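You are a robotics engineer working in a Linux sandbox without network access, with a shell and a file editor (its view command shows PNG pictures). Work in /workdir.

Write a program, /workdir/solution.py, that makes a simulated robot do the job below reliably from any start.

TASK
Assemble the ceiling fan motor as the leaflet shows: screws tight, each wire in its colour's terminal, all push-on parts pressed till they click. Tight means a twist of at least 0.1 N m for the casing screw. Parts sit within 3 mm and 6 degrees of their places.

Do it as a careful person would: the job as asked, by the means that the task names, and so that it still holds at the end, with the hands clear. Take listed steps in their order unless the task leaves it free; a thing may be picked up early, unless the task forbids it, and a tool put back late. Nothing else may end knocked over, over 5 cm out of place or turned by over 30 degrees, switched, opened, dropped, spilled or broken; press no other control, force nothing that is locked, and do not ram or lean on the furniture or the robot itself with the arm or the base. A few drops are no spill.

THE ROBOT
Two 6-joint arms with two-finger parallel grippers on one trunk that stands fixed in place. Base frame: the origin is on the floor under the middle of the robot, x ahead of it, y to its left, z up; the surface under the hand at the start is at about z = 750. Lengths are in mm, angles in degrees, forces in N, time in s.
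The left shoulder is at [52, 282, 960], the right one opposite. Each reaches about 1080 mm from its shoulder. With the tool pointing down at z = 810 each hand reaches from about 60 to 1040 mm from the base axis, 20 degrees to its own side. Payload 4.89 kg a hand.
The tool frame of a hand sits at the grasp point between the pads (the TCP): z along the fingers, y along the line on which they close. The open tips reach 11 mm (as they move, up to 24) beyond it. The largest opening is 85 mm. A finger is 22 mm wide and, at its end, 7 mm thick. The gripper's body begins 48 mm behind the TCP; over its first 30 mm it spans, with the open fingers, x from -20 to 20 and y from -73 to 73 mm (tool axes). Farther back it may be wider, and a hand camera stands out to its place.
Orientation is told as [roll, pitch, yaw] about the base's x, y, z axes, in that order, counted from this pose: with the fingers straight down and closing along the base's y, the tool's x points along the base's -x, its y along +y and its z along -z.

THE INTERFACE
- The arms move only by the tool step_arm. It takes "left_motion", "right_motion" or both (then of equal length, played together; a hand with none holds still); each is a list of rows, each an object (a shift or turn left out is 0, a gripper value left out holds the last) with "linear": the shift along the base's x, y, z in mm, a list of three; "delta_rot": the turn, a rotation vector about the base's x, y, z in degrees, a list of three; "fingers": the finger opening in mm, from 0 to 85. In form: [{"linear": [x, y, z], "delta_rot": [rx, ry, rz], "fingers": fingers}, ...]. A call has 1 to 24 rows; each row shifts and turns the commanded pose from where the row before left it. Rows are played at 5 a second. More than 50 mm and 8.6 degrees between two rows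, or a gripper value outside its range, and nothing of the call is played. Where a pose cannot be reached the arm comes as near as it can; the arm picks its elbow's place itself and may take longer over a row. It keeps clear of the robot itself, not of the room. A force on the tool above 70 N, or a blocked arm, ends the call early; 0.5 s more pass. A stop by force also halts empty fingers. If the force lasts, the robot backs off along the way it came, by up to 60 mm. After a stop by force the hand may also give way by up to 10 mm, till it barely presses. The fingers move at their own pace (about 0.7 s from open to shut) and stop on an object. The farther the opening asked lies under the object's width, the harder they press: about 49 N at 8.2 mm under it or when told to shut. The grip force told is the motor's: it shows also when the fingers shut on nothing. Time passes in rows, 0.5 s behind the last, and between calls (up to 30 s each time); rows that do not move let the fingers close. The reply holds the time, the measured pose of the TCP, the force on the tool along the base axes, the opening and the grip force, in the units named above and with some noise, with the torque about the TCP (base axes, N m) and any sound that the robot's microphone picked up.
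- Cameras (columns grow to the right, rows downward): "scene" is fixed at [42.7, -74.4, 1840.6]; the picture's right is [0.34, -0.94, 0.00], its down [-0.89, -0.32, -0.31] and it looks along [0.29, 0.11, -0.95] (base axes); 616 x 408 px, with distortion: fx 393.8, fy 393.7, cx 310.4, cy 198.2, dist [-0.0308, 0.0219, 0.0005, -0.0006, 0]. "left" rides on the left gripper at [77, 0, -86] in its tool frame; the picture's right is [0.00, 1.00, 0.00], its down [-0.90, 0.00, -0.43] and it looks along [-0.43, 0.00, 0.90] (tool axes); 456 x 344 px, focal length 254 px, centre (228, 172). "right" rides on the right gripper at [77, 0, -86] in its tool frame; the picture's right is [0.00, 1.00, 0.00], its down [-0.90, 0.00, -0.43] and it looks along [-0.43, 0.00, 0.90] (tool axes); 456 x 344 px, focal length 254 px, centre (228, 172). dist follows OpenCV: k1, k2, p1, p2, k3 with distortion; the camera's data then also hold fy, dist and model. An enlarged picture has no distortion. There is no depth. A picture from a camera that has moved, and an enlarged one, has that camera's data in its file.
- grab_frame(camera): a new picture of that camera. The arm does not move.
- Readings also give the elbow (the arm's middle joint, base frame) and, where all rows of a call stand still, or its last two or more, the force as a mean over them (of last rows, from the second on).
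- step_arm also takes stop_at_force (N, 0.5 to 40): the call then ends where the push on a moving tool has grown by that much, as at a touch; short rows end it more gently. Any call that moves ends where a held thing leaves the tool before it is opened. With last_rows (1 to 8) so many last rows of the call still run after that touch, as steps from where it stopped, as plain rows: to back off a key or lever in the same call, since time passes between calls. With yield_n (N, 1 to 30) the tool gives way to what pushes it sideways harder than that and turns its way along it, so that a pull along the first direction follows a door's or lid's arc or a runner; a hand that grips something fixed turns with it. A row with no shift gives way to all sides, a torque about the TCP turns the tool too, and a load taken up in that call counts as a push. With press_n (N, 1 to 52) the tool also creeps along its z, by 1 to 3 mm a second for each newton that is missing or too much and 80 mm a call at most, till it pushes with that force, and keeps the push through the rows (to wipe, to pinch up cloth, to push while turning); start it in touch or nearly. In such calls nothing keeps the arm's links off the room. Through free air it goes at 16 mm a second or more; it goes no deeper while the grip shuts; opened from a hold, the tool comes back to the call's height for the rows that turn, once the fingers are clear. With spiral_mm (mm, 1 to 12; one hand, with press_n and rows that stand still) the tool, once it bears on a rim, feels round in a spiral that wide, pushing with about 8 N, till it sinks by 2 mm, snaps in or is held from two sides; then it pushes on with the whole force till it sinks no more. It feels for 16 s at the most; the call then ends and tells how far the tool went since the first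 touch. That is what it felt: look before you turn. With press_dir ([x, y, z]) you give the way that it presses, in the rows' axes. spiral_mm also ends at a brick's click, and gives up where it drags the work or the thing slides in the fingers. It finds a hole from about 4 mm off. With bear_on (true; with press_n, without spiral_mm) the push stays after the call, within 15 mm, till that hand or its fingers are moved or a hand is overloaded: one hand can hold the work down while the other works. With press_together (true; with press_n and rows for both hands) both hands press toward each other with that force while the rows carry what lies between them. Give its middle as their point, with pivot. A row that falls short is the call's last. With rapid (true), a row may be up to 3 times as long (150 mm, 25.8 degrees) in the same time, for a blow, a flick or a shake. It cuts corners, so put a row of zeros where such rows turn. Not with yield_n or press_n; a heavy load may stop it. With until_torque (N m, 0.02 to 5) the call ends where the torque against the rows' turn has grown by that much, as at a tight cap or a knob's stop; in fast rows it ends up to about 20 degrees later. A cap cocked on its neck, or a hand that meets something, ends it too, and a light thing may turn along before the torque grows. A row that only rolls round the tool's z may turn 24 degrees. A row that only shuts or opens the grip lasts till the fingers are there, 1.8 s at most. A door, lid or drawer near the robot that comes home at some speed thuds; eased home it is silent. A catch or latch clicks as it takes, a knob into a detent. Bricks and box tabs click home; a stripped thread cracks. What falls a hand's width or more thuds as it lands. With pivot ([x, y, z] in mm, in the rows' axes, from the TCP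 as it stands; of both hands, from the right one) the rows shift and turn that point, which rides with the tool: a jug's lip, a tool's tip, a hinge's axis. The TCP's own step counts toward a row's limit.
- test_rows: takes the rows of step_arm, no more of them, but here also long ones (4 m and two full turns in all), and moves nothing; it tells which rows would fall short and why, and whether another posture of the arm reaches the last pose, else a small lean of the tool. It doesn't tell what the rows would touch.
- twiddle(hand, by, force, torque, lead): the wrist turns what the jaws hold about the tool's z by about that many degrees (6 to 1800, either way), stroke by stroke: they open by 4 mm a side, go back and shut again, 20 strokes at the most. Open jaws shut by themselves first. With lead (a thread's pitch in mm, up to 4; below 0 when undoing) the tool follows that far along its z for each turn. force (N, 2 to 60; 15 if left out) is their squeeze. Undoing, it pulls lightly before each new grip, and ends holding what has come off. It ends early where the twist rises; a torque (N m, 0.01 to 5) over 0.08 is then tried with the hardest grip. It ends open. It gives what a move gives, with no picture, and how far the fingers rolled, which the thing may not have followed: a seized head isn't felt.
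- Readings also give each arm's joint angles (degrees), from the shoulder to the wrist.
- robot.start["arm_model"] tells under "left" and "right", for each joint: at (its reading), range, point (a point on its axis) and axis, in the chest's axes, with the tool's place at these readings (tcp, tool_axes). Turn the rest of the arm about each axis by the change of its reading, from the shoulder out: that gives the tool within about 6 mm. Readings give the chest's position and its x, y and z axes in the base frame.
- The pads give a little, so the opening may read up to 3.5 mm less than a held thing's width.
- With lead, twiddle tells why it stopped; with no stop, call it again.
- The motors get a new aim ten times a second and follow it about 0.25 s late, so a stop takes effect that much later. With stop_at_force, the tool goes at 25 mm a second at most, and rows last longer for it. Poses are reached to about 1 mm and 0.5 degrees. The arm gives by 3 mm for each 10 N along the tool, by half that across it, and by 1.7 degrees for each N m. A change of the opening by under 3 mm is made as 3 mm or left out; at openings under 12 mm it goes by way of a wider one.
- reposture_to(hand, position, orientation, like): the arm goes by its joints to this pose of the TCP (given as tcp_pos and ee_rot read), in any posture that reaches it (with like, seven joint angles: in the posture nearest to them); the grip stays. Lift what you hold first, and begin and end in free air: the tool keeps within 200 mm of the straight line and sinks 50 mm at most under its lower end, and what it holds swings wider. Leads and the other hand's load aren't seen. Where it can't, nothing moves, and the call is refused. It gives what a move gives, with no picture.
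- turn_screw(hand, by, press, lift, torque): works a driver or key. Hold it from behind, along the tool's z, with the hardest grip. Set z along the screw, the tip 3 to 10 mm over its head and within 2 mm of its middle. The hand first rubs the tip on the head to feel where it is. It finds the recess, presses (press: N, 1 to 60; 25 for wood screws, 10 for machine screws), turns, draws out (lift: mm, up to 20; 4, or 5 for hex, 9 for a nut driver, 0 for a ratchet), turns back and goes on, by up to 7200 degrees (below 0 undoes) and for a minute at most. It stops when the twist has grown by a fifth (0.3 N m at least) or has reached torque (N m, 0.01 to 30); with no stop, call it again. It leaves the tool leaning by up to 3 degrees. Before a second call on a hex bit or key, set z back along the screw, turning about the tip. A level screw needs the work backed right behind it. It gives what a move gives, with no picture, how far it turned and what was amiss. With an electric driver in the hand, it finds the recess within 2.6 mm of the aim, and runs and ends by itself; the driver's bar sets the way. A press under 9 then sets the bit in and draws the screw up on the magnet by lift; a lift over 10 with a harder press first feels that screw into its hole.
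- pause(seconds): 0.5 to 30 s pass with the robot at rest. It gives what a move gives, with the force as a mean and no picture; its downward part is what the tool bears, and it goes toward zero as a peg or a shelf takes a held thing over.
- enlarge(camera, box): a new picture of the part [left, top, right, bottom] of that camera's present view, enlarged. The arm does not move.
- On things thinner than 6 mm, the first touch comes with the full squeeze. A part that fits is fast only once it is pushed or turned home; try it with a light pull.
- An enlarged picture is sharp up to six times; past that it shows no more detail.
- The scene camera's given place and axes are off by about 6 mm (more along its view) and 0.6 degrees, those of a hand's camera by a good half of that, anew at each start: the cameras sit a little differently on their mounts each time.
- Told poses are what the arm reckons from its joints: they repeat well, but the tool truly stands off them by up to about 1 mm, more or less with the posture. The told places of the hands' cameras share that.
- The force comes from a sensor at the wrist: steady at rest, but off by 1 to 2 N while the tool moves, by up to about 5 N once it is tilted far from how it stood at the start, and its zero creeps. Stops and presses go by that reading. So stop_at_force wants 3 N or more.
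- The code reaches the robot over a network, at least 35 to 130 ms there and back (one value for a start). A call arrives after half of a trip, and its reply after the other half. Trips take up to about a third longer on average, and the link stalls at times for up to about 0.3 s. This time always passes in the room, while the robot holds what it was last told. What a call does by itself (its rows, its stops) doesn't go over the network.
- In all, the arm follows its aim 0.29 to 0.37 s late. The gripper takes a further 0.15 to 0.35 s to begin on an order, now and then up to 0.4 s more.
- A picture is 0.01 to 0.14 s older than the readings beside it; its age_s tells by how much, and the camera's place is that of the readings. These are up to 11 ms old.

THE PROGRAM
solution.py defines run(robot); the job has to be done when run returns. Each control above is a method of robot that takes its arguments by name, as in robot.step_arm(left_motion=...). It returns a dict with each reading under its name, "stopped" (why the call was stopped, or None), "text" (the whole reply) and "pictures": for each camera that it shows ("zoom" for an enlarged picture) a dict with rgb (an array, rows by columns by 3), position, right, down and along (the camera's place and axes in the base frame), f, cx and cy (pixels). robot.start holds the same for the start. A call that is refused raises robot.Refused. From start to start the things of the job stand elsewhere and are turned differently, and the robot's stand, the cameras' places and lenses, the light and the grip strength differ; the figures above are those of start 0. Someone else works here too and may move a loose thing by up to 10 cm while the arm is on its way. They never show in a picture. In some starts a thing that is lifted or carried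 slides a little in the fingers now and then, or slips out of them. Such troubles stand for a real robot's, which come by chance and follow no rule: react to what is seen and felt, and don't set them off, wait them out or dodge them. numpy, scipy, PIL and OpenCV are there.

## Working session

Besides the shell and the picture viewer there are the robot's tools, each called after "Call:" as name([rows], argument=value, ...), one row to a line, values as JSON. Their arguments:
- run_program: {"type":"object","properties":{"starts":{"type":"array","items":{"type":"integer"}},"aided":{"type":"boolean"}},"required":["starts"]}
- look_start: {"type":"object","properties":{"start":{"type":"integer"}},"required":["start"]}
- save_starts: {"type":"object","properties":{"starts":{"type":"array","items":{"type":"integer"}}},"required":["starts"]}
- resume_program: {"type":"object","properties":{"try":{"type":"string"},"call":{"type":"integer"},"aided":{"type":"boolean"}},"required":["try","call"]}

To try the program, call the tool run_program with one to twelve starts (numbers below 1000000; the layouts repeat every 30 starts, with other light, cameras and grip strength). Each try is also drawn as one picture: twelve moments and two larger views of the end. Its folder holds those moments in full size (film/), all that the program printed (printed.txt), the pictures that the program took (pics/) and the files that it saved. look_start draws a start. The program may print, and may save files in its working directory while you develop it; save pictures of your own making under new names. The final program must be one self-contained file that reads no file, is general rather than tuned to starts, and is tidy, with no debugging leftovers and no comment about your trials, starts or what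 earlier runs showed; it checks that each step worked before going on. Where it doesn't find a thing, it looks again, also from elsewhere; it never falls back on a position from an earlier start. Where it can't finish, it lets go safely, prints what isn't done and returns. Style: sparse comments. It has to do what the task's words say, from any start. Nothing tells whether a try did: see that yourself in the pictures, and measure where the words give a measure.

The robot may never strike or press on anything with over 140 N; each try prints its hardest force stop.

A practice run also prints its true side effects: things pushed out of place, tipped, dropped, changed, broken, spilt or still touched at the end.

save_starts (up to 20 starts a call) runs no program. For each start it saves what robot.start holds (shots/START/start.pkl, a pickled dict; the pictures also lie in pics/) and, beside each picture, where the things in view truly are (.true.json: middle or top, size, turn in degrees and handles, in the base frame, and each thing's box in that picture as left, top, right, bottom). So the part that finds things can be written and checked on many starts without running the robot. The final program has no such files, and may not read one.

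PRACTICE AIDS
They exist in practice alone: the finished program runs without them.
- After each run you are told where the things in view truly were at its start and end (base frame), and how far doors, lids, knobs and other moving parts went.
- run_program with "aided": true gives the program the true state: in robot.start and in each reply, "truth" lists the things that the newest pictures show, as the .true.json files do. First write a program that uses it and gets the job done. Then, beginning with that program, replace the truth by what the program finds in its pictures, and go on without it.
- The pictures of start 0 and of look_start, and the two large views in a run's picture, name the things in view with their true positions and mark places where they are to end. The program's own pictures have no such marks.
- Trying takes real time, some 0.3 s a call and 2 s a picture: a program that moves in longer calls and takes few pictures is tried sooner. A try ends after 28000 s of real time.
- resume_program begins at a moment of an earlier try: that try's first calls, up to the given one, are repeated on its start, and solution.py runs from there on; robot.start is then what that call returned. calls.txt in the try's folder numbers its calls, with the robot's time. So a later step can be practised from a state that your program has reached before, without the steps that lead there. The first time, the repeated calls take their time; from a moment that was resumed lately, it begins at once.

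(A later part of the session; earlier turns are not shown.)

```bash
cd /workdir; ls -la . dev runs
```

```text
.:
total 1572
drwxr-xr-x  8 agent agent   4096 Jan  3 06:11 .
drwxr-xr-x 22 root  root    4096 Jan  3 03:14 ..
drwx------  3 agent agent   4096 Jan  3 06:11 .config
drwxr-xr-x  2 agent agent   4096 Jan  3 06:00 dev
-rw-r--r--  1 agent agent 829446 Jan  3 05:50 m.png
-rw-r--r--  1 agent agent 707183 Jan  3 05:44 m2.png
-rw-r--r--  1 agent agent    635 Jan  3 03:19 mont.py
drwxr-xr-x  2 agent agent   4096 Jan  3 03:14 pics
drwxr-xr-x 25 agent agent   4096 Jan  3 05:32 runs
drwxr-xr-x 12 agent agent   4096 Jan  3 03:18 shots
-rw-r--r--  1 agent agent  23555 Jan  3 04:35 solution.py
drwxr-xr-x  3 agent agent   4096 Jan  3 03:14 start0
-rw-r--r--  1 agent agent    832 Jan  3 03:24 zm.py

dev:
total 120
drwxr-xr-x 2 agent agent  4096 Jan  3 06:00 .
drwxr-xr-x 8 agent agent  4096 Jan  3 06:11 ..
-rw-r--r-- 1 agent agent  6261 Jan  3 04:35 arm.py
-rw-r--r-- 1 agent agent 14163 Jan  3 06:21 core.py
-rw-r--r-- 1 agent agent   420 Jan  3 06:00 data.py
-rw-r--r-- 1 agent agent  1020 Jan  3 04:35 dbg.py
-rw-r--r-- 1 agent agent   827 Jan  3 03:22 e1.py
-rw-r--r-- 1 agent agent  1487 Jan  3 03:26 e2.py
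-rw-r--r-- 1 agent agent  2326 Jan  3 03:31 e3.py
-rw-r--r-- 1 agent agent   686 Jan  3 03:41 e4.py
-rw-r--r-- 1 agent agent  3436 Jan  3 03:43 e5.py
-rw-r--r-- 1 agent agent   389 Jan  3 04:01 e6.py
-rw-r--r-- 1 agent agent  2396 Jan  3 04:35 e7.py
-rw-r--r-- 1 agent agent  5266 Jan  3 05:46 geo.py
-rw-r--r-- 1 agent agent  1917 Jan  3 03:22 lib0.py
-rw-r--r-- 1 agent agent  8991 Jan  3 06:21 parts.py
-rw-r--r-- 1 agent agent  2552 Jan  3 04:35 setup.py
-rw-r--r-- 1 agent agent  1336 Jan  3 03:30 t1.py
-rw-r--r-- 1 agent agent  1928 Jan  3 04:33 t2.py
-rw-r--r-- 1 agent agent   594 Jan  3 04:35 t3.py
-rw-r--r-- 1 agent agent  1598 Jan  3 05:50 t4.py
-rw-r--r-- 1 agent agent  1473 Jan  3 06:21 t5.py
-rw-r--r-- 1 agent agent  1546 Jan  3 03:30 util.py

runs:
total 100
drwxr-xr-x 25 agent agent 4096 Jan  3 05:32 .
drwxr-xr-x  8 agent agent 4096 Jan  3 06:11 ..
drwxr-xr-x  4 agent agent 4096 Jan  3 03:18 002_start0
drwxr-xr-x  4 agent agent 4096 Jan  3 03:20 003_start7
drwxr-xr-x  4 agent agent 4096 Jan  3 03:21 004_start7
drwxr-xr-x  4 agent agent 4096 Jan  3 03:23 005_start0
drwxr-xr-x  4 agent agent 4096 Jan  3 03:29 006_start0
drwxr-xr-x  4 agent agent 4096 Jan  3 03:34 007_start0
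drwxr-xr-x  4 agent agent 4096 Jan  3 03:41 008_start0
drwxr-xr-x  4 agent agent 4096 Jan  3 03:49 009_start0
drwxr-xr-x  4 agent agent 4096 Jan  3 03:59 010_start0
drwxr-xr-x  4 agent agent 4096 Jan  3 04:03 011_start0
drwxr-xr-x  4 agent agent 4096 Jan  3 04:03 012_start0
drwxr-xr-x  4 agent agent 4096 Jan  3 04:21 013_start0
drwxr-xr-x  4 agent agent 4096 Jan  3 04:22 014_start0
drwxr-xr-x  4 agent agent 4096 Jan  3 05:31 015_start1
drwxr-xr-x  4 agent agent 4096 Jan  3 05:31 015_start2
drwxr-xr-x  4 agent agent 4096 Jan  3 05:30 015_start9
drwxr-xr-x  4 agent agent 4096 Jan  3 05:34 016_start0
drwxr-xr-x  4 agent agent 4096 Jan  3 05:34 016_start3
drwxr-xr-x  4 agent agent 4096 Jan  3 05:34 016_start4
drwxr-xr-x  4 agent agent 4096 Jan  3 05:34 016_start5
drwxr-xr-x  4 agent agent 4096 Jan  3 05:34 016_start6
drwxr-xr-x  4 agent agent 4096 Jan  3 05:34 016_start7
drwxr-xr-x  4 agent agent 4096 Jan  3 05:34 016_start8
```

```bash
cd /workdir; cat dev/core.py
```

```text
from dataclasses import dataclass
from typing import Callable

import cv2
import numpy as np
from scipy.optimize import least_squares
from scipy.spatial.transform import Rotation

UP = np.array([0.0, 0.0, 1.0])
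DOWNWARD = np.diag([-1.0, 1.0, -1.0])

# Bounds on the logarithms of red over green, blue over green, and brightness against the picture's.
COLOURS = {
    "red": ((0.35, 9), (-0.35, 9), (-9, 9)),
    "blue": ((-9, 0), (0.24, 9), (-9, 9)),
    "brass": ((-0.2, 0.4), (-9, -0.12), (-9, 9)),
    "copper": ((0.3, 9), (-9, -0.25), (-9, 9)),
    "grey": ((-0.15, 0.13), (-0.18, 0.2), (-1.0, 9)),
    "black": ((-0.25, 0.25), (-0.3, 0.25), (-9, -0.4)),
}


def vec(*values):
    return np.array(values, float)


def unit(v):
    return np.asarray(v, float) / np.linalg.norm(v)


def turn(rotvec):
    return Rotation.from_rotvec(np.radians(rotvec)).as_matrix()


def turn_y(deg):
    return turn([0, deg, 0])


def turn_z(deg):
    return turn([0, 0, deg])


def rotvec(matrix):
    return np.degrees(Rotation.from_matrix(matrix).as_rotvec())


def turn_onto(a, b):
    """The smallest rotation that takes direction a to direction b."""
    axis = np.cross(unit(a), unit(b))
    size = np.linalg.norm(axis)
    return turn(axis / max(size, 1e-9) * np.degrees(np.arctan2(size, unit(a) @ unit(b))))


def wrap(deg, period=360.0):
    return (deg + period / 2) % period - period / 2


def bearing(v):
    return float(np.degrees(np.arctan2(v[1], v[0])))


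def heading(deg):
    return vec(np.cos(np.radians(deg)), np.sin(np.radians(deg)), 0)


def flat(v):
    return float(np.hypot(v[0], v[1]))


class View:
    """A picture with its camera; mount is the camera's correction (shift, turn) in its own axes."""

    def __init__(self, picture, mount=np.zeros(6)):
        self.rgb = np.asarray(picture["rgb"], np.float32)[..., :3]
        self.told = (np.array(picture["position"], float),
                     np.array([picture["right"], picture["down"], picture["along"]], float).T)
        self.f = float(picture["f"])
        self.centre = vec(picture["cx"], picture["cy"]) - 0.5
        self.size = vec(self.rgb.shape[1], self.rgb.shape[0])
        self.log = np.log(cv2.GaussianBlur(self.rgb, (0, 0), 0.8) + 12)
        self.eye = self.told[0] + self.told[1] @ mount[:3]
        self.axes = self.told[1] @ turn(mount[3:])
        self.cache = {}

    def blurred(self, sigma):
        sigma = round(2 * sigma) / 2
        if sigma not in self.cache:
            self.cache[sigma] = cv2.GaussianBlur(self.log, (0, 0), sigma) if sigma > 0.9 else self.log
        return self.cache[sigma]

    def mask(self, colour):
        if colour not in self.cache:
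            red, green, blue = np.moveaxis(self.log, 2, 0)
            tones = np.dstack([red - green, blue - green, green - np.percentile(green, 65)])
            low, high = np.array(COLOURS[colour]).T
            self.cache[colour] = np.all((tones > low) & (tones < high), axis=2).astype(np.float32)
        return self.cache[colour]

    def project(self, points):
        local = (np.asarray(points, float) - self.eye) @ self.axes
        return self.f * local[..., :2] / np.maximum(local[..., 2:], 1.0) + self.centre

    def ray(self, pixel):
        return unit(self.axes @ np.append((np.asarray(pixel) - self.centre) / self.f, 1))

    def on_level(self, pixel, z):
        ray = self.ray(pixel)
        return self.eye + ray * (z - self.eye[2]) / ray[2]

    def scale(self, point):
        return self.f / np.linalg.norm(point - self.eye)

    def inside(self, pixels, margin=2):
        return np.all((pixels >= margin) & (pixels <= self.size - 1 - margin), axis=-1)

    def sample(self, image, pixels):
        grid = np.asarray(pixels, np.float32)
        grid = grid[None] if grid.ndim == 2 else grid
        out = cv2.remap(image, grid[..., 0], grid[..., 1], cv2.INTER_LINEAR, borderMode=cv2.BORDER_REPLICATE)
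        return out[0] if np.ndim(pixels) == 2 else out


class Pose:
    def __init__(self, at, axes=np.eye(3)):
        self.at, self.axes = np.array(at, float), np.array(axes, float)

    @property
    def axis(self):
        return self.axes[:, 2]

    @property
    def tilt(self):
        return float(np.degrees(np.arccos(np.clip(self.axes[2, 2], -1, 1))))

    @property
    def yaw(self):
        return bearing((turn_onto(self.axis, UP) @ self.axes)[:, 0])

    def point(self, *local):
        return self.at + self.axes @ vec(*local)

    def local(self, point):
        return self.axes.T @ (point - self.at)

    def edges(self, edges):
        return np.hstack([edges[:, :3] @ self.axes.T + self.at, edges[:, 3:] @ self.axes.T])

    def nudged(self, change):
        return Pose(self.at + change[:3], turn(change[3:]) @ self.axes)

    def inverse(self):
        return Pose(-self.axes.T @ self.at, self.axes.T)

    def __matmul__(self, other):
        return Pose(self.point(*other.at), self.axes @ other.axes)


# A shape maps the eye's place to the edges seen from there: rows of point and tangent, in the part's axes.

def rim(radius, z=0.0, count=60, arc=(0, 360), at=(0, 0)):
    a = np.radians(arc[0] + (np.arange(count) + 0.5) * (arc[1] - arc[0]) / count)
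    c, s, zero = np.cos(a), np.sin(a), np.zeros(count)
    return np.stack([at[0] + radius * c, at[1] + radius * s, z + zero, -s, c, zero], 1)


def line(a, b, count=12):
    a, b = np.asarray(a, float), np.asarray(b, float)
    t = (np.arange(count)[:, None] + 0.5) / count
    return np.hstack([a + t * (b - a), np.tile(unit(b - a), (count, 1))])


def turned(*corners, step=1.0, bands=()):
    """A solid of revolution from its (radius, z) corners, top first; bands are heights where its colour changes."""
    r, z = np.array([(0, corners[0][1]), *corners, (0, corners[-1][1])], float).T
    dr, dz = np.diff(r), np.diff(z)
    sharp = np.abs(wrap(np.degrees(np.diff(np.arctan2(dz, dr))))) > 40
    circles = [rim(radius, height, int(np.ceil(6.3 * radius / step))) for radius, height in corners]
    strides = np.geomspace(0.4, 1.5 * (z[0] - z[-1]), 16)[:, None, None]

    def facing(points, i, eye):
        sight = eye - points
        outward = (sight[:, :2] * points[:, :2]).sum(1) / np.linalg.norm(points[:, :2], axis=1)
        return dr[i] * sight[:, 2] - dz[i] * outward > 0

    def shape(eye):
        edges = []
        for i, circle in enumerate(circles):
            above, below = facing(circle[:, :3], i, eye), facing(circle[:, :3], i + 1, eye)
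            edges.append(circle[above | below if sharp[i] or z[i + 1] in bands else above ^ below])
        for i in np.flatnonzero(dz):
            cosine = (r[i] + dr[i] / dz[i] * (eye[2] - z[i])) / max(flat(eye), 1e-6)
            for side in (-1, 1) if abs(cosine) < 1 else ():
                spoke = heading(bearing(eye) + side * np.degrees(np.arccos(cosine)))
                ends = [r[k] * spoke + z[k] * UP for k in (i, i + 1)]
                edges.append(line(*ends, int(np.ceil(-dz[i] / step * flat(eye) / np.linalg.norm(eye)))))
        edges = np.vstack(edges)
        sight = eye - edges[:, :3]
        along = edges[:, :3] + strides * sight / np.linalg.norm(sight, axis=1, keepdims=True)
        buried = np.linalg.norm(along[..., :2], axis=2) < np.interp(-along[..., 2], -z, r, 0, 0) - 0.15
        return edges[~buried.any(0)]

    return shape


def fixed(*pieces):
    edges = np.vstack(pieces)
    return lambda eye: edges


def rims(*circles):
    return fixed(*[rim(radius, z) for radius, z in circles])


def joined(*shapes):
    return lambda eye: np.vstack([shape(eye) for shape in shapes])


def thrice(*pieces):
    return fixed(*[Pose(np.zeros(3), turn_z(angle)).edges(np.vstack(pieces)) for angle in (0, 120, 240)])


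def trace(view, edges):
    pixels = view.project(edges[:, :3])
    along = view.project(edges[:, :3] + 0.05 * edges[:, 3:]) - pixels
    along /= np.linalg.norm(along, axis=1, keepdims=True) + 1e-12
    return pixels, np.stack([along[:, 1], -along[:, 0]], 1)


def nearest_edges(view, edges, reach):
    """For each model point, the picture's edge within reach (pixels) across it, and how clear it is."""
    pixels, normals = trace(view, edges)
    offsets = np.arange(-np.ceil(reach) - 1.5, np.ceil(reach) + 1.6, 0.5)
    strip = view.sample(view.log, pixels[:, None] + offsets[None, :, None] * normals[:, None])
    slope = np.linalg.norm(strip[:, 2:] - strip[:, :-2], axis=2)
    offsets = offsets[1:-1]
    peak = (slope[:, 1:-1] >= slope[:, :-2]) & (slope[:, 1:-1] >= slope[:, 2:])
    merit = peak * np.sqrt(slope[:, 1:-1]) * np.exp(-(offsets[1:-1] / reach) ** 2)
    rows, best = np.arange(len(pixels)), merit.argmax(1) + 1
    before, at, after = slope[rows, best - 1], slope[rows, best], slope[rows, best + 1]
    shift = np.clip(0.25 * (after - before) / np.maximum(2 * at - before - after, 1e-6), -0.5, 0.5)
    weight = at ** 2 / (at ** 2 + 0.03 ** 2) * (merit.max(1) > 0) * view.inside(pixels)
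    return pixels + (offsets[best] + shift)[:, None] * normals, normals, weight


def fit_pose(shape, guess, views, spread, reaches=(1.5, 0.8, 0.5)):
    """Moves the shape onto the views' edges; spread is the trust in the guess (mm, degrees, base axes).
    Returns the pose and, for the worst view, the share of the shape's edges that were met."""
    change, spread = np.zeros(6), np.asarray(spread, float)
    for reach in reaches:
        pose = guess.nudged(change)
        seen = []
        for view in views:
            edges, scale = shape(pose.local(view.eye)), view.scale(pose.at)
            window = max(2.0, reach * scale)
            seen.append((view, edges, scale, window, *nearest_edges(view, pose.edges(edges), window)))

        def misses(trial):
            moved = guess.nudged(trial)
            return [((view.project(edges[:, :3] @ moved.axes.T + moved.at) - at) * normal).sum(1) / (0.3 * window)
                    for view, edges, _, window, at, normal, _ in seen]

        clarity = np.concatenate([entry[-1] for entry in seen])
        for _ in range(4):
            miss = np.concatenate(misses(change))
            slopes = np.stack([(np.concatenate(misses(change + 0.01 * e)) - miss) / 0.01 for e in np.eye(6)], 1)
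            weighted = slopes.T * (0.25 * clarity / (1 + miss ** 2))
            change -= np.linalg.solve(weighted @ slopes + np.diag(spread ** -2), weighted @ miss + change / spread ** 2)
    shares = [np.mean(weight * (np.abs(miss) * 0.3 * window < max(0.9, 0.3 * scale)))
              for miss, (_, _, scale, window, _, _, weight) in zip(misses(change), seen)]
    return guess.nudged(change), float(min(shares))


def edge_field(log):
    """The edges' doubled direction as two pictures, about 1 long where an edge is clear."""
    gx, gy = [cv2.Sobel(log, cv2.CV_32F, dx, 1 - dx, scale=0.125) for dx in (1, 0)]
    xx, yy, xy = (gx * gx).sum(2), (gy * gy).sum(2), (gx * gy).sum(2)
    return [wave / (xx + yy + np.float32(0.04 ** 2)) for wave in (xx - yy, 2 * xy)]


class Sheet:
    """A view redrawn on the xy plane of a pose, half (mm) to each side, for matching shapes by edge direction."""

    def __init__(self, view, plane, half, grain, colour=None):
        self.view, self.plane, self.grain = view, plane, grain
        self.middle = int(np.ceil(half / grain))
        x, y = np.meshgrid(*[np.arange(-self.middle, self.middle + 1) * grain] * 2)
        pixels = view.project(plane.at + x[..., None] * plane.axes[:, 0] + y[..., None] * plane.axes[:, 1])
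        log = view.sample(view.blurred(0.5 * grain * view.scale(plane.at)), pixels)
        valid = view.inside(pixels, 3)
        self.field = [wave * valid for wave in edge_field(log)]
        self.coloured = view.sample(view.mask(colour), pixels) * valid if colour else None
        self.distance = np.hypot(x, y)

    def spot(self, row, column):
        return self.plane.point((column - self.middle) * self.grain, (row - self.middle) * self.grain, 0)

    def cast(self, points):
        eye, local = self.plane.local(self.view.eye), (points - self.plane.at) @ self.plane.axes
        return (eye[:2] + (local[:, :2] - eye[:2]) * eye[2] / (eye[2] - local[:, 2:])) / self.grain

    @staticmethod
    def gather(image, cells, weights):
        size = int(np.abs(cells).max()) + 2
        stencil = np.zeros((2 * size + 1, 2 * size + 1), np.float32)
        low, part = np.floor(cells).astype(int) + size, cells - np.floor(cells)
        for dx, dy in ((0, 0), (0, 1), (1, 0), (1, 1)):
            share = np.abs(1 - dx - part[:, 0]) * np.abs(1 - dy - part[:, 1]) / len(cells)
            np.add.at(stencil, (low[:, 1] + dy, low[:, 0] + dx), share * weights)
        return cv2.filter2D(image, -1, stencil, borderType=cv2.BORDER_CONSTANT)

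    def match(self, model, pose):
        """For each cell, how well the model fits when the pose is shifted from the plane's origin to that cell."""
        edges = pose.edges(model.shape(pose.local(self.view.eye)))
        cells = self.cast(edges[:, :3])
        along = self.cast(edges[:, :3] + 0.05 * edges[:, 3:]) - cells
        angle = 2 * np.arctan2(along[:, 1], along[:, 0])
        score = self.gather(self.field[0], cells, -np.cos(angle)) + self.gather(self.field[1], cells, -np.sin(angle))
        if self.coloured is not None:
            cover = self.gather(self.coloured, self.cast(pose.edges(model.flesh)[:, :3]), 1.0)
            score *= np.clip(0.2 + 1.3 * cover, 0, 1)
        return score


def search(model, guess, view, radius, grain, depths=(0.0,), turns=(0.0,), normal=UP):
    """The best match of the model within radius of the guess, trying shifts along the line of sight and turns."""
    sight = unit(guess.at - view.eye)
    best = (guess, -1.0)
    for depth in depths:
        plane = Pose(guess.at + depth * sight, turn_onto(UP, normal))
        sheet = Sheet(view, plane, radius + 1.2 * model.extent, grain, model.colour)
        for angle in turns:
            axes = turn(angle * normal) @ guess.axes
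            score = np.where(sheet.distance <= radius, sheet.match(model, Pose(plane.at, axes)), -1)
            if score.max() > best[1]:
                best = (Pose(sheet.spot(*np.unravel_index(score.argmax(), score.shape)), axes), float(score.max()))
    return best
```

```bash
cd /workdir; cat dev/parts.py
```

```text
@dataclass(eq=False)
class Part:
    """A thing's looks and measures in its own axes: z up as it is fitted, from -foot to top."""

    name: str
    shape: Callable
    radius: float
    top: float = 0.0
    foot: float = 0.0
    colour: str = None
    flesh: np.ndarray = None  # points that show the colour
    period: float = 0.0  # the turn after which it looks the same; 0 if it is round
    rests: tuple = ()  # the ways it may lie: tilt, and height of its origin
    width: float = 0.0  # between the pads
    depth: float = 0.0  # of the finger tips below its top

    @property
    def extent(self):
        return max(self.radius, self.top, self.foot)

    def turns(self, tilt, grain):
        lever = self.radius if self.period else max(self.top, self.foot, self.radius) * np.sin(np.radians(tilt))
        period = self.period if self.period and not tilt else 360
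        return np.linspace(0, period, max(1, int(np.radians(period) * lever / (2.6 * grain))), endpoint=False)


TABLE_DROP = 12.0
BOLT_CIRCLE = 87.0
CUP_AT = vec(0, 34, 0)
TERMINAL_AT = {"red": vec(-16, -30, 0), "blue": vec(0, -30, 0), "black": vec(16, -30, 0)}
SLOTS = thrice(rim(3.7, 0, 12, (0, 180), (BOLT_CIRCLE, 2.5)), rim(3.7, 0, 12, (180, 360), (BOLT_CIRCLE, -2.5)))
SHAFT = turned((6.35, 97.8), (7.95, 95.8), (7.95, 3.3), (12.25, 3.3), (12.25, 0), step=2)

SEAT = Part("bearing seat", rims((19.0, 0), (17.1, 0)), 19)
LOWER_CASING = Part(
    "lower casing", joined(rims((95.65, 19), (75.2, 3), (64.6, -1)), SEAT.shape,
                           thrice(rim(7, 19, 20, at=(BOLT_CIRCLE, 0)), rim(2.65, 19, 12, at=(BOLT_CIRCLE, 0)))),
    96, top=19, foot=11, period=120)
RED_BEARING = Part("red bearing", rims((15.55, 0), (13.47, 0), (8.68, 0), (6.6, 0), (5.9, -0.75)), 16, foot=10,
                   colour="red", flesh=rim(11, 0, 12), width=32, depth=5)
BLUE_BEARING = Part("blue bearing", rims((17.05, 0), (15, 0), (11.07, 0), (9, 0), (8.3, -0.8)), 17.5, foot=11,
                    colour="blue", flesh=rim(13, 0, 12), width=35, depth=5)
ROTOR = Part("rotor", rims((72.15, 0), (64.6, 0), (74.35, -4), (62.4, -3.5)), 74.4, foot=20.5,
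             colour="grey", flesh=rim(68.5, 0, 24), width=12.4, depth=16)
STATOR = Part("stator", joined(rims((61.1, 0), (55.9, 1), (44.2, 1)), SHAFT), 61, top=97.8, foot=23.2,
              colour="copper", flesh=rim(50, 1, 40), rests=((10.5, 21),), width=16, depth=45)
SPACER = Part("spacer", joined(turned((11.4, 8.5), (11.4, -8.5)), lambda eye: rim(9.03, np.sign(eye[2]) * 8.5)), 11.4,
              top=8.5, foot=8.5, colour="brass", flesh=rim(10.2, 7, 12), rests=((90, 11.4),), width=22.8, depth=8)
UPPER_CASING = Part(
    "upper casing", joined(rims((101.25, 0), (56.9, 25.9), (21.82, 38.5), (18.13, 39.15), (9.04, 32.3)), SLOTS),
    101.3, top=39.2, foot=4.3, colour="black", flesh=rim(45, 28, 24), period=120, width=43.5, depth=8)
SCREW = Part("screw", turned((3.6, 10.3), (5.46, 8.5), (5.46, 5.3), (2.85, 5.3), (2.85, -9.3), (2, -10.4), step=0.6),
             5.5, top=10.3, foot=10.4, colour="grey", flesh=line([0, 0, -8], [0, 0, 9], 8), rests=((79, 4), (35, 10)),
             width=11, depth=5)
COLLAR = Part("stop collar", rims((13, -0.6), (8.95, 0), (8.27, -1.2)), 13, foot=10,
              colour="grey", flesh=rim(11, 0, 12), width=25.5, depth=8)
HOLDER = Part(
    "terminal holder", fixed(rim(11.8, 0, 40), rim(8.07, 0, 30), *[rim(r, -0.2, 50, at=CUP_AT) for r in (16.55, 15.1)],
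                             *[rim(r, 0, int(4 * r), at=at) for at in TERMINAL_AT.values() for r in (6.63, 3.23)]),
    51, foot=18, colour="blue", flesh=rim(4.5, 0, 8, at=TERMINAL_AT["blue"]), period=360, width=23.5, depth=13)
CAPACITOR = Part("capacitor", turned((13.55, 23), (13.55, -21.1), (11.45, -23), step=1.5), 13.6, top=23, foot=23,
                 colour="grey", flesh=line([0, 0, -20], [0, 0, 20], 8), rests=((90, 13.5),), width=27, depth=17)
WIRES = {
    colour: Part(f"{colour} wire", turned((1.4, 38.7), (1.4, 0), (2.83, 0), (3.6, -0.6), (3.6, -18), step=0.8), 3.6,
                 top=38.7, foot=28, colour=colour, flesh=line([0, 0, -14], [0, 0, 6], 8), rests=((90, 3.6),),
                 width=7.3, depth=49)
    for colour in TERMINAL_AT}
CAP = Part("rubber cap", turned((10, 0), (11.95, -2.2), (12, -17)), 12, foot=17,
           colour="black", flesh=rim(10, -3, 12), rests=((90, 12),), width=24, depth=10)
DRIVER = Part(
    "screwdriver", turned((6, 102), (12.2, 98.5), (15.6, 92), (15.8, 89), (15.8, 44), (14, 34), (12.2, 24.5), (12.6, 10),
                          (12.1, 3), (7, 0), (2.6, 0), (2.6, -86.5), (2.6, -98), (0.8, -102), step=2, bands=(89, 24.5, -86.5)),
    16, top=102, foot=102, colour="red", flesh=line([0, 0, 4], [0, 0, 20], 6), rests=((85.5, 11),), width=31.5, depth=48)

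# The most distinctive first: each one found rules out its place for the rest.
PARTS = [BLUE_BEARING, RED_BEARING, HOLDER, UPPER_CASING, STATOR, DRIVER, ROTOR, COLLAR, CAPACITOR, SPACER, CAP,
         *WIRES.values(), SCREW]


def postures(part):
    return ((0, part.foot), *part.rests)


def outline(part, pose):
    """Upright cylinders that hold the part: top middle and radius."""
    if part is STATOR:
        return [(pose.point(0, 0, 8), 63), (pose.point(0, 0, 50), 10), (pose.point(0, 0, part.top), 10)]
    if part is UPPER_CASING:
        return [(pose.at, 102), (pose.point(0, 0, 27), 79), (pose.point(0, 0, part.top), 22)]
    if part is HOLDER:
        return [(pose.at, 13), (pose.point(*CUP_AT), 17), *[(pose.point(*at), 10) for at in TERMINAL_AT.values()]]
    if pose.tilt < 20:
        return [(pose.point(0, 0, part.top), part.radius)]
    heights = np.linspace(-part.foot, part.top, int((part.top + part.foot) / max(part.radius, 6)) + 2)
    sizes = np.where((heights < -5) & (part is DRIVER), 5, part.radius)
    inward = np.clip(heights, 0.5 * sizes - part.foot, part.top - 0.5 * sizes)
    return [(pose.point(0, 0, z) + size * UP, size) for z, size in zip(inward, sizes)]


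def open_ground(view, board, cylinders):
    """Where the view shows the table or the board rather than one of the cylinders."""
    def paint(points, value):
        cv2.fillConvexPoly(mask, cv2.convexHull(np.clip(view.project(points), -5e3, 5e3).astype(np.int32)), value)

    mask = np.zeros(view.rgb.shape[:2], np.float32)
    below = board.local(view.eye)
    paint([board.point(np.clip(below[0] + x, -252, 260), np.clip(below[1] + y, -580, 580), -TABLE_DROP)
           for x in (-300, 300) for y in (-400, 400)], 1.0)
    for top, radius in cylinders:
        if flat(top - view.eye) < 500:
            paint(np.vstack([rim(radius + 2, z, 16, at=top)[:, :3] for z in (board.at[2], top[2])]), 0.0)
    return mask


def spot(part, views, board, cylinders):
    """Places in far views that look like the part, the likeliest first."""
    grain = max(0.9, part.extent / 30)
    knots = []
    for view in views:
        scale = view.f / (view.eye[2] - board.at[2])
        window = (int(2 * min(part.extent, 3 * part.radius) * scale) + 1,) * 2
        ground = open_ground(view, board, cylinders)
        a, b = [wave * ground for wave in edge_field(view.blurred(0.5 * grain * scale))]
        roundness = cv2.blur(np.hypot(a, b), window) - np.hypot(cv2.blur(a, window), cv2.blur(b, window))
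        interest = roundness * np.minimum(cv2.blur(view.mask(part.colour) * ground, window), 0.15) * ground
        for _ in range(8):
            _, value, _, pixel = cv2.minMaxLoc(interest)
            cv2.circle(interest, pixel, int(0.7 * window[0]), 0.0, -1)
            knots.append((value, view, pixel))
    found = []
    for value, view, pixel in sorted(knots, key=lambda knot: -knot[0])[:24 if part is SCREW else 10]:
        for tilt, height in postures(part) if value > 0 else ():
            guess = Pose(view.on_level(pixel, board.at[2] + height), turn_y(tilt))
            found.append(search(part, guess, view, 0.8 * part.extent + 3, grain, turns=part.turns(tilt, grain)))
    places = []
    for pose, score in sorted(found, key=lambda entry: -entry[1]):
        if score > 0.2 and all(flat(pose.at - other.at) > 0.7 * part.extent + 8 for other, _ in places):
            places.append((pose, score))
    return places


def identify(part, view, near, levels, radius):
    """The part's pose in a close view, whichever way it lies and on whichever level."""
    grain = 0.35 + part.extent / 70
    sight = unit(near - view.eye)
    best = (None, -1.0)
    for tilt, height in postures(part):
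        turns = part.turns(tilt, 1.3 * grain)
        depths = (np.asarray(levels) + height - near[2]) / sight[2]
        pose, score = search(part, Pose(near, turn_y(tilt)), view, radius, grain, depths, turns)
        fine = np.linspace(-0.5, 0.5, 7) * (turns[1] if len(turns) > 1 else 0)
        if part.period == 120:
            fine = np.arange(0, 120, 1.5)
        pose, score = search(part, pose, view, 4 * grain, grain, (-4, 0, 4), np.unique(fine))
        best = max(best, (pose, score), key=lambda entry: entry[1])
    return best
```

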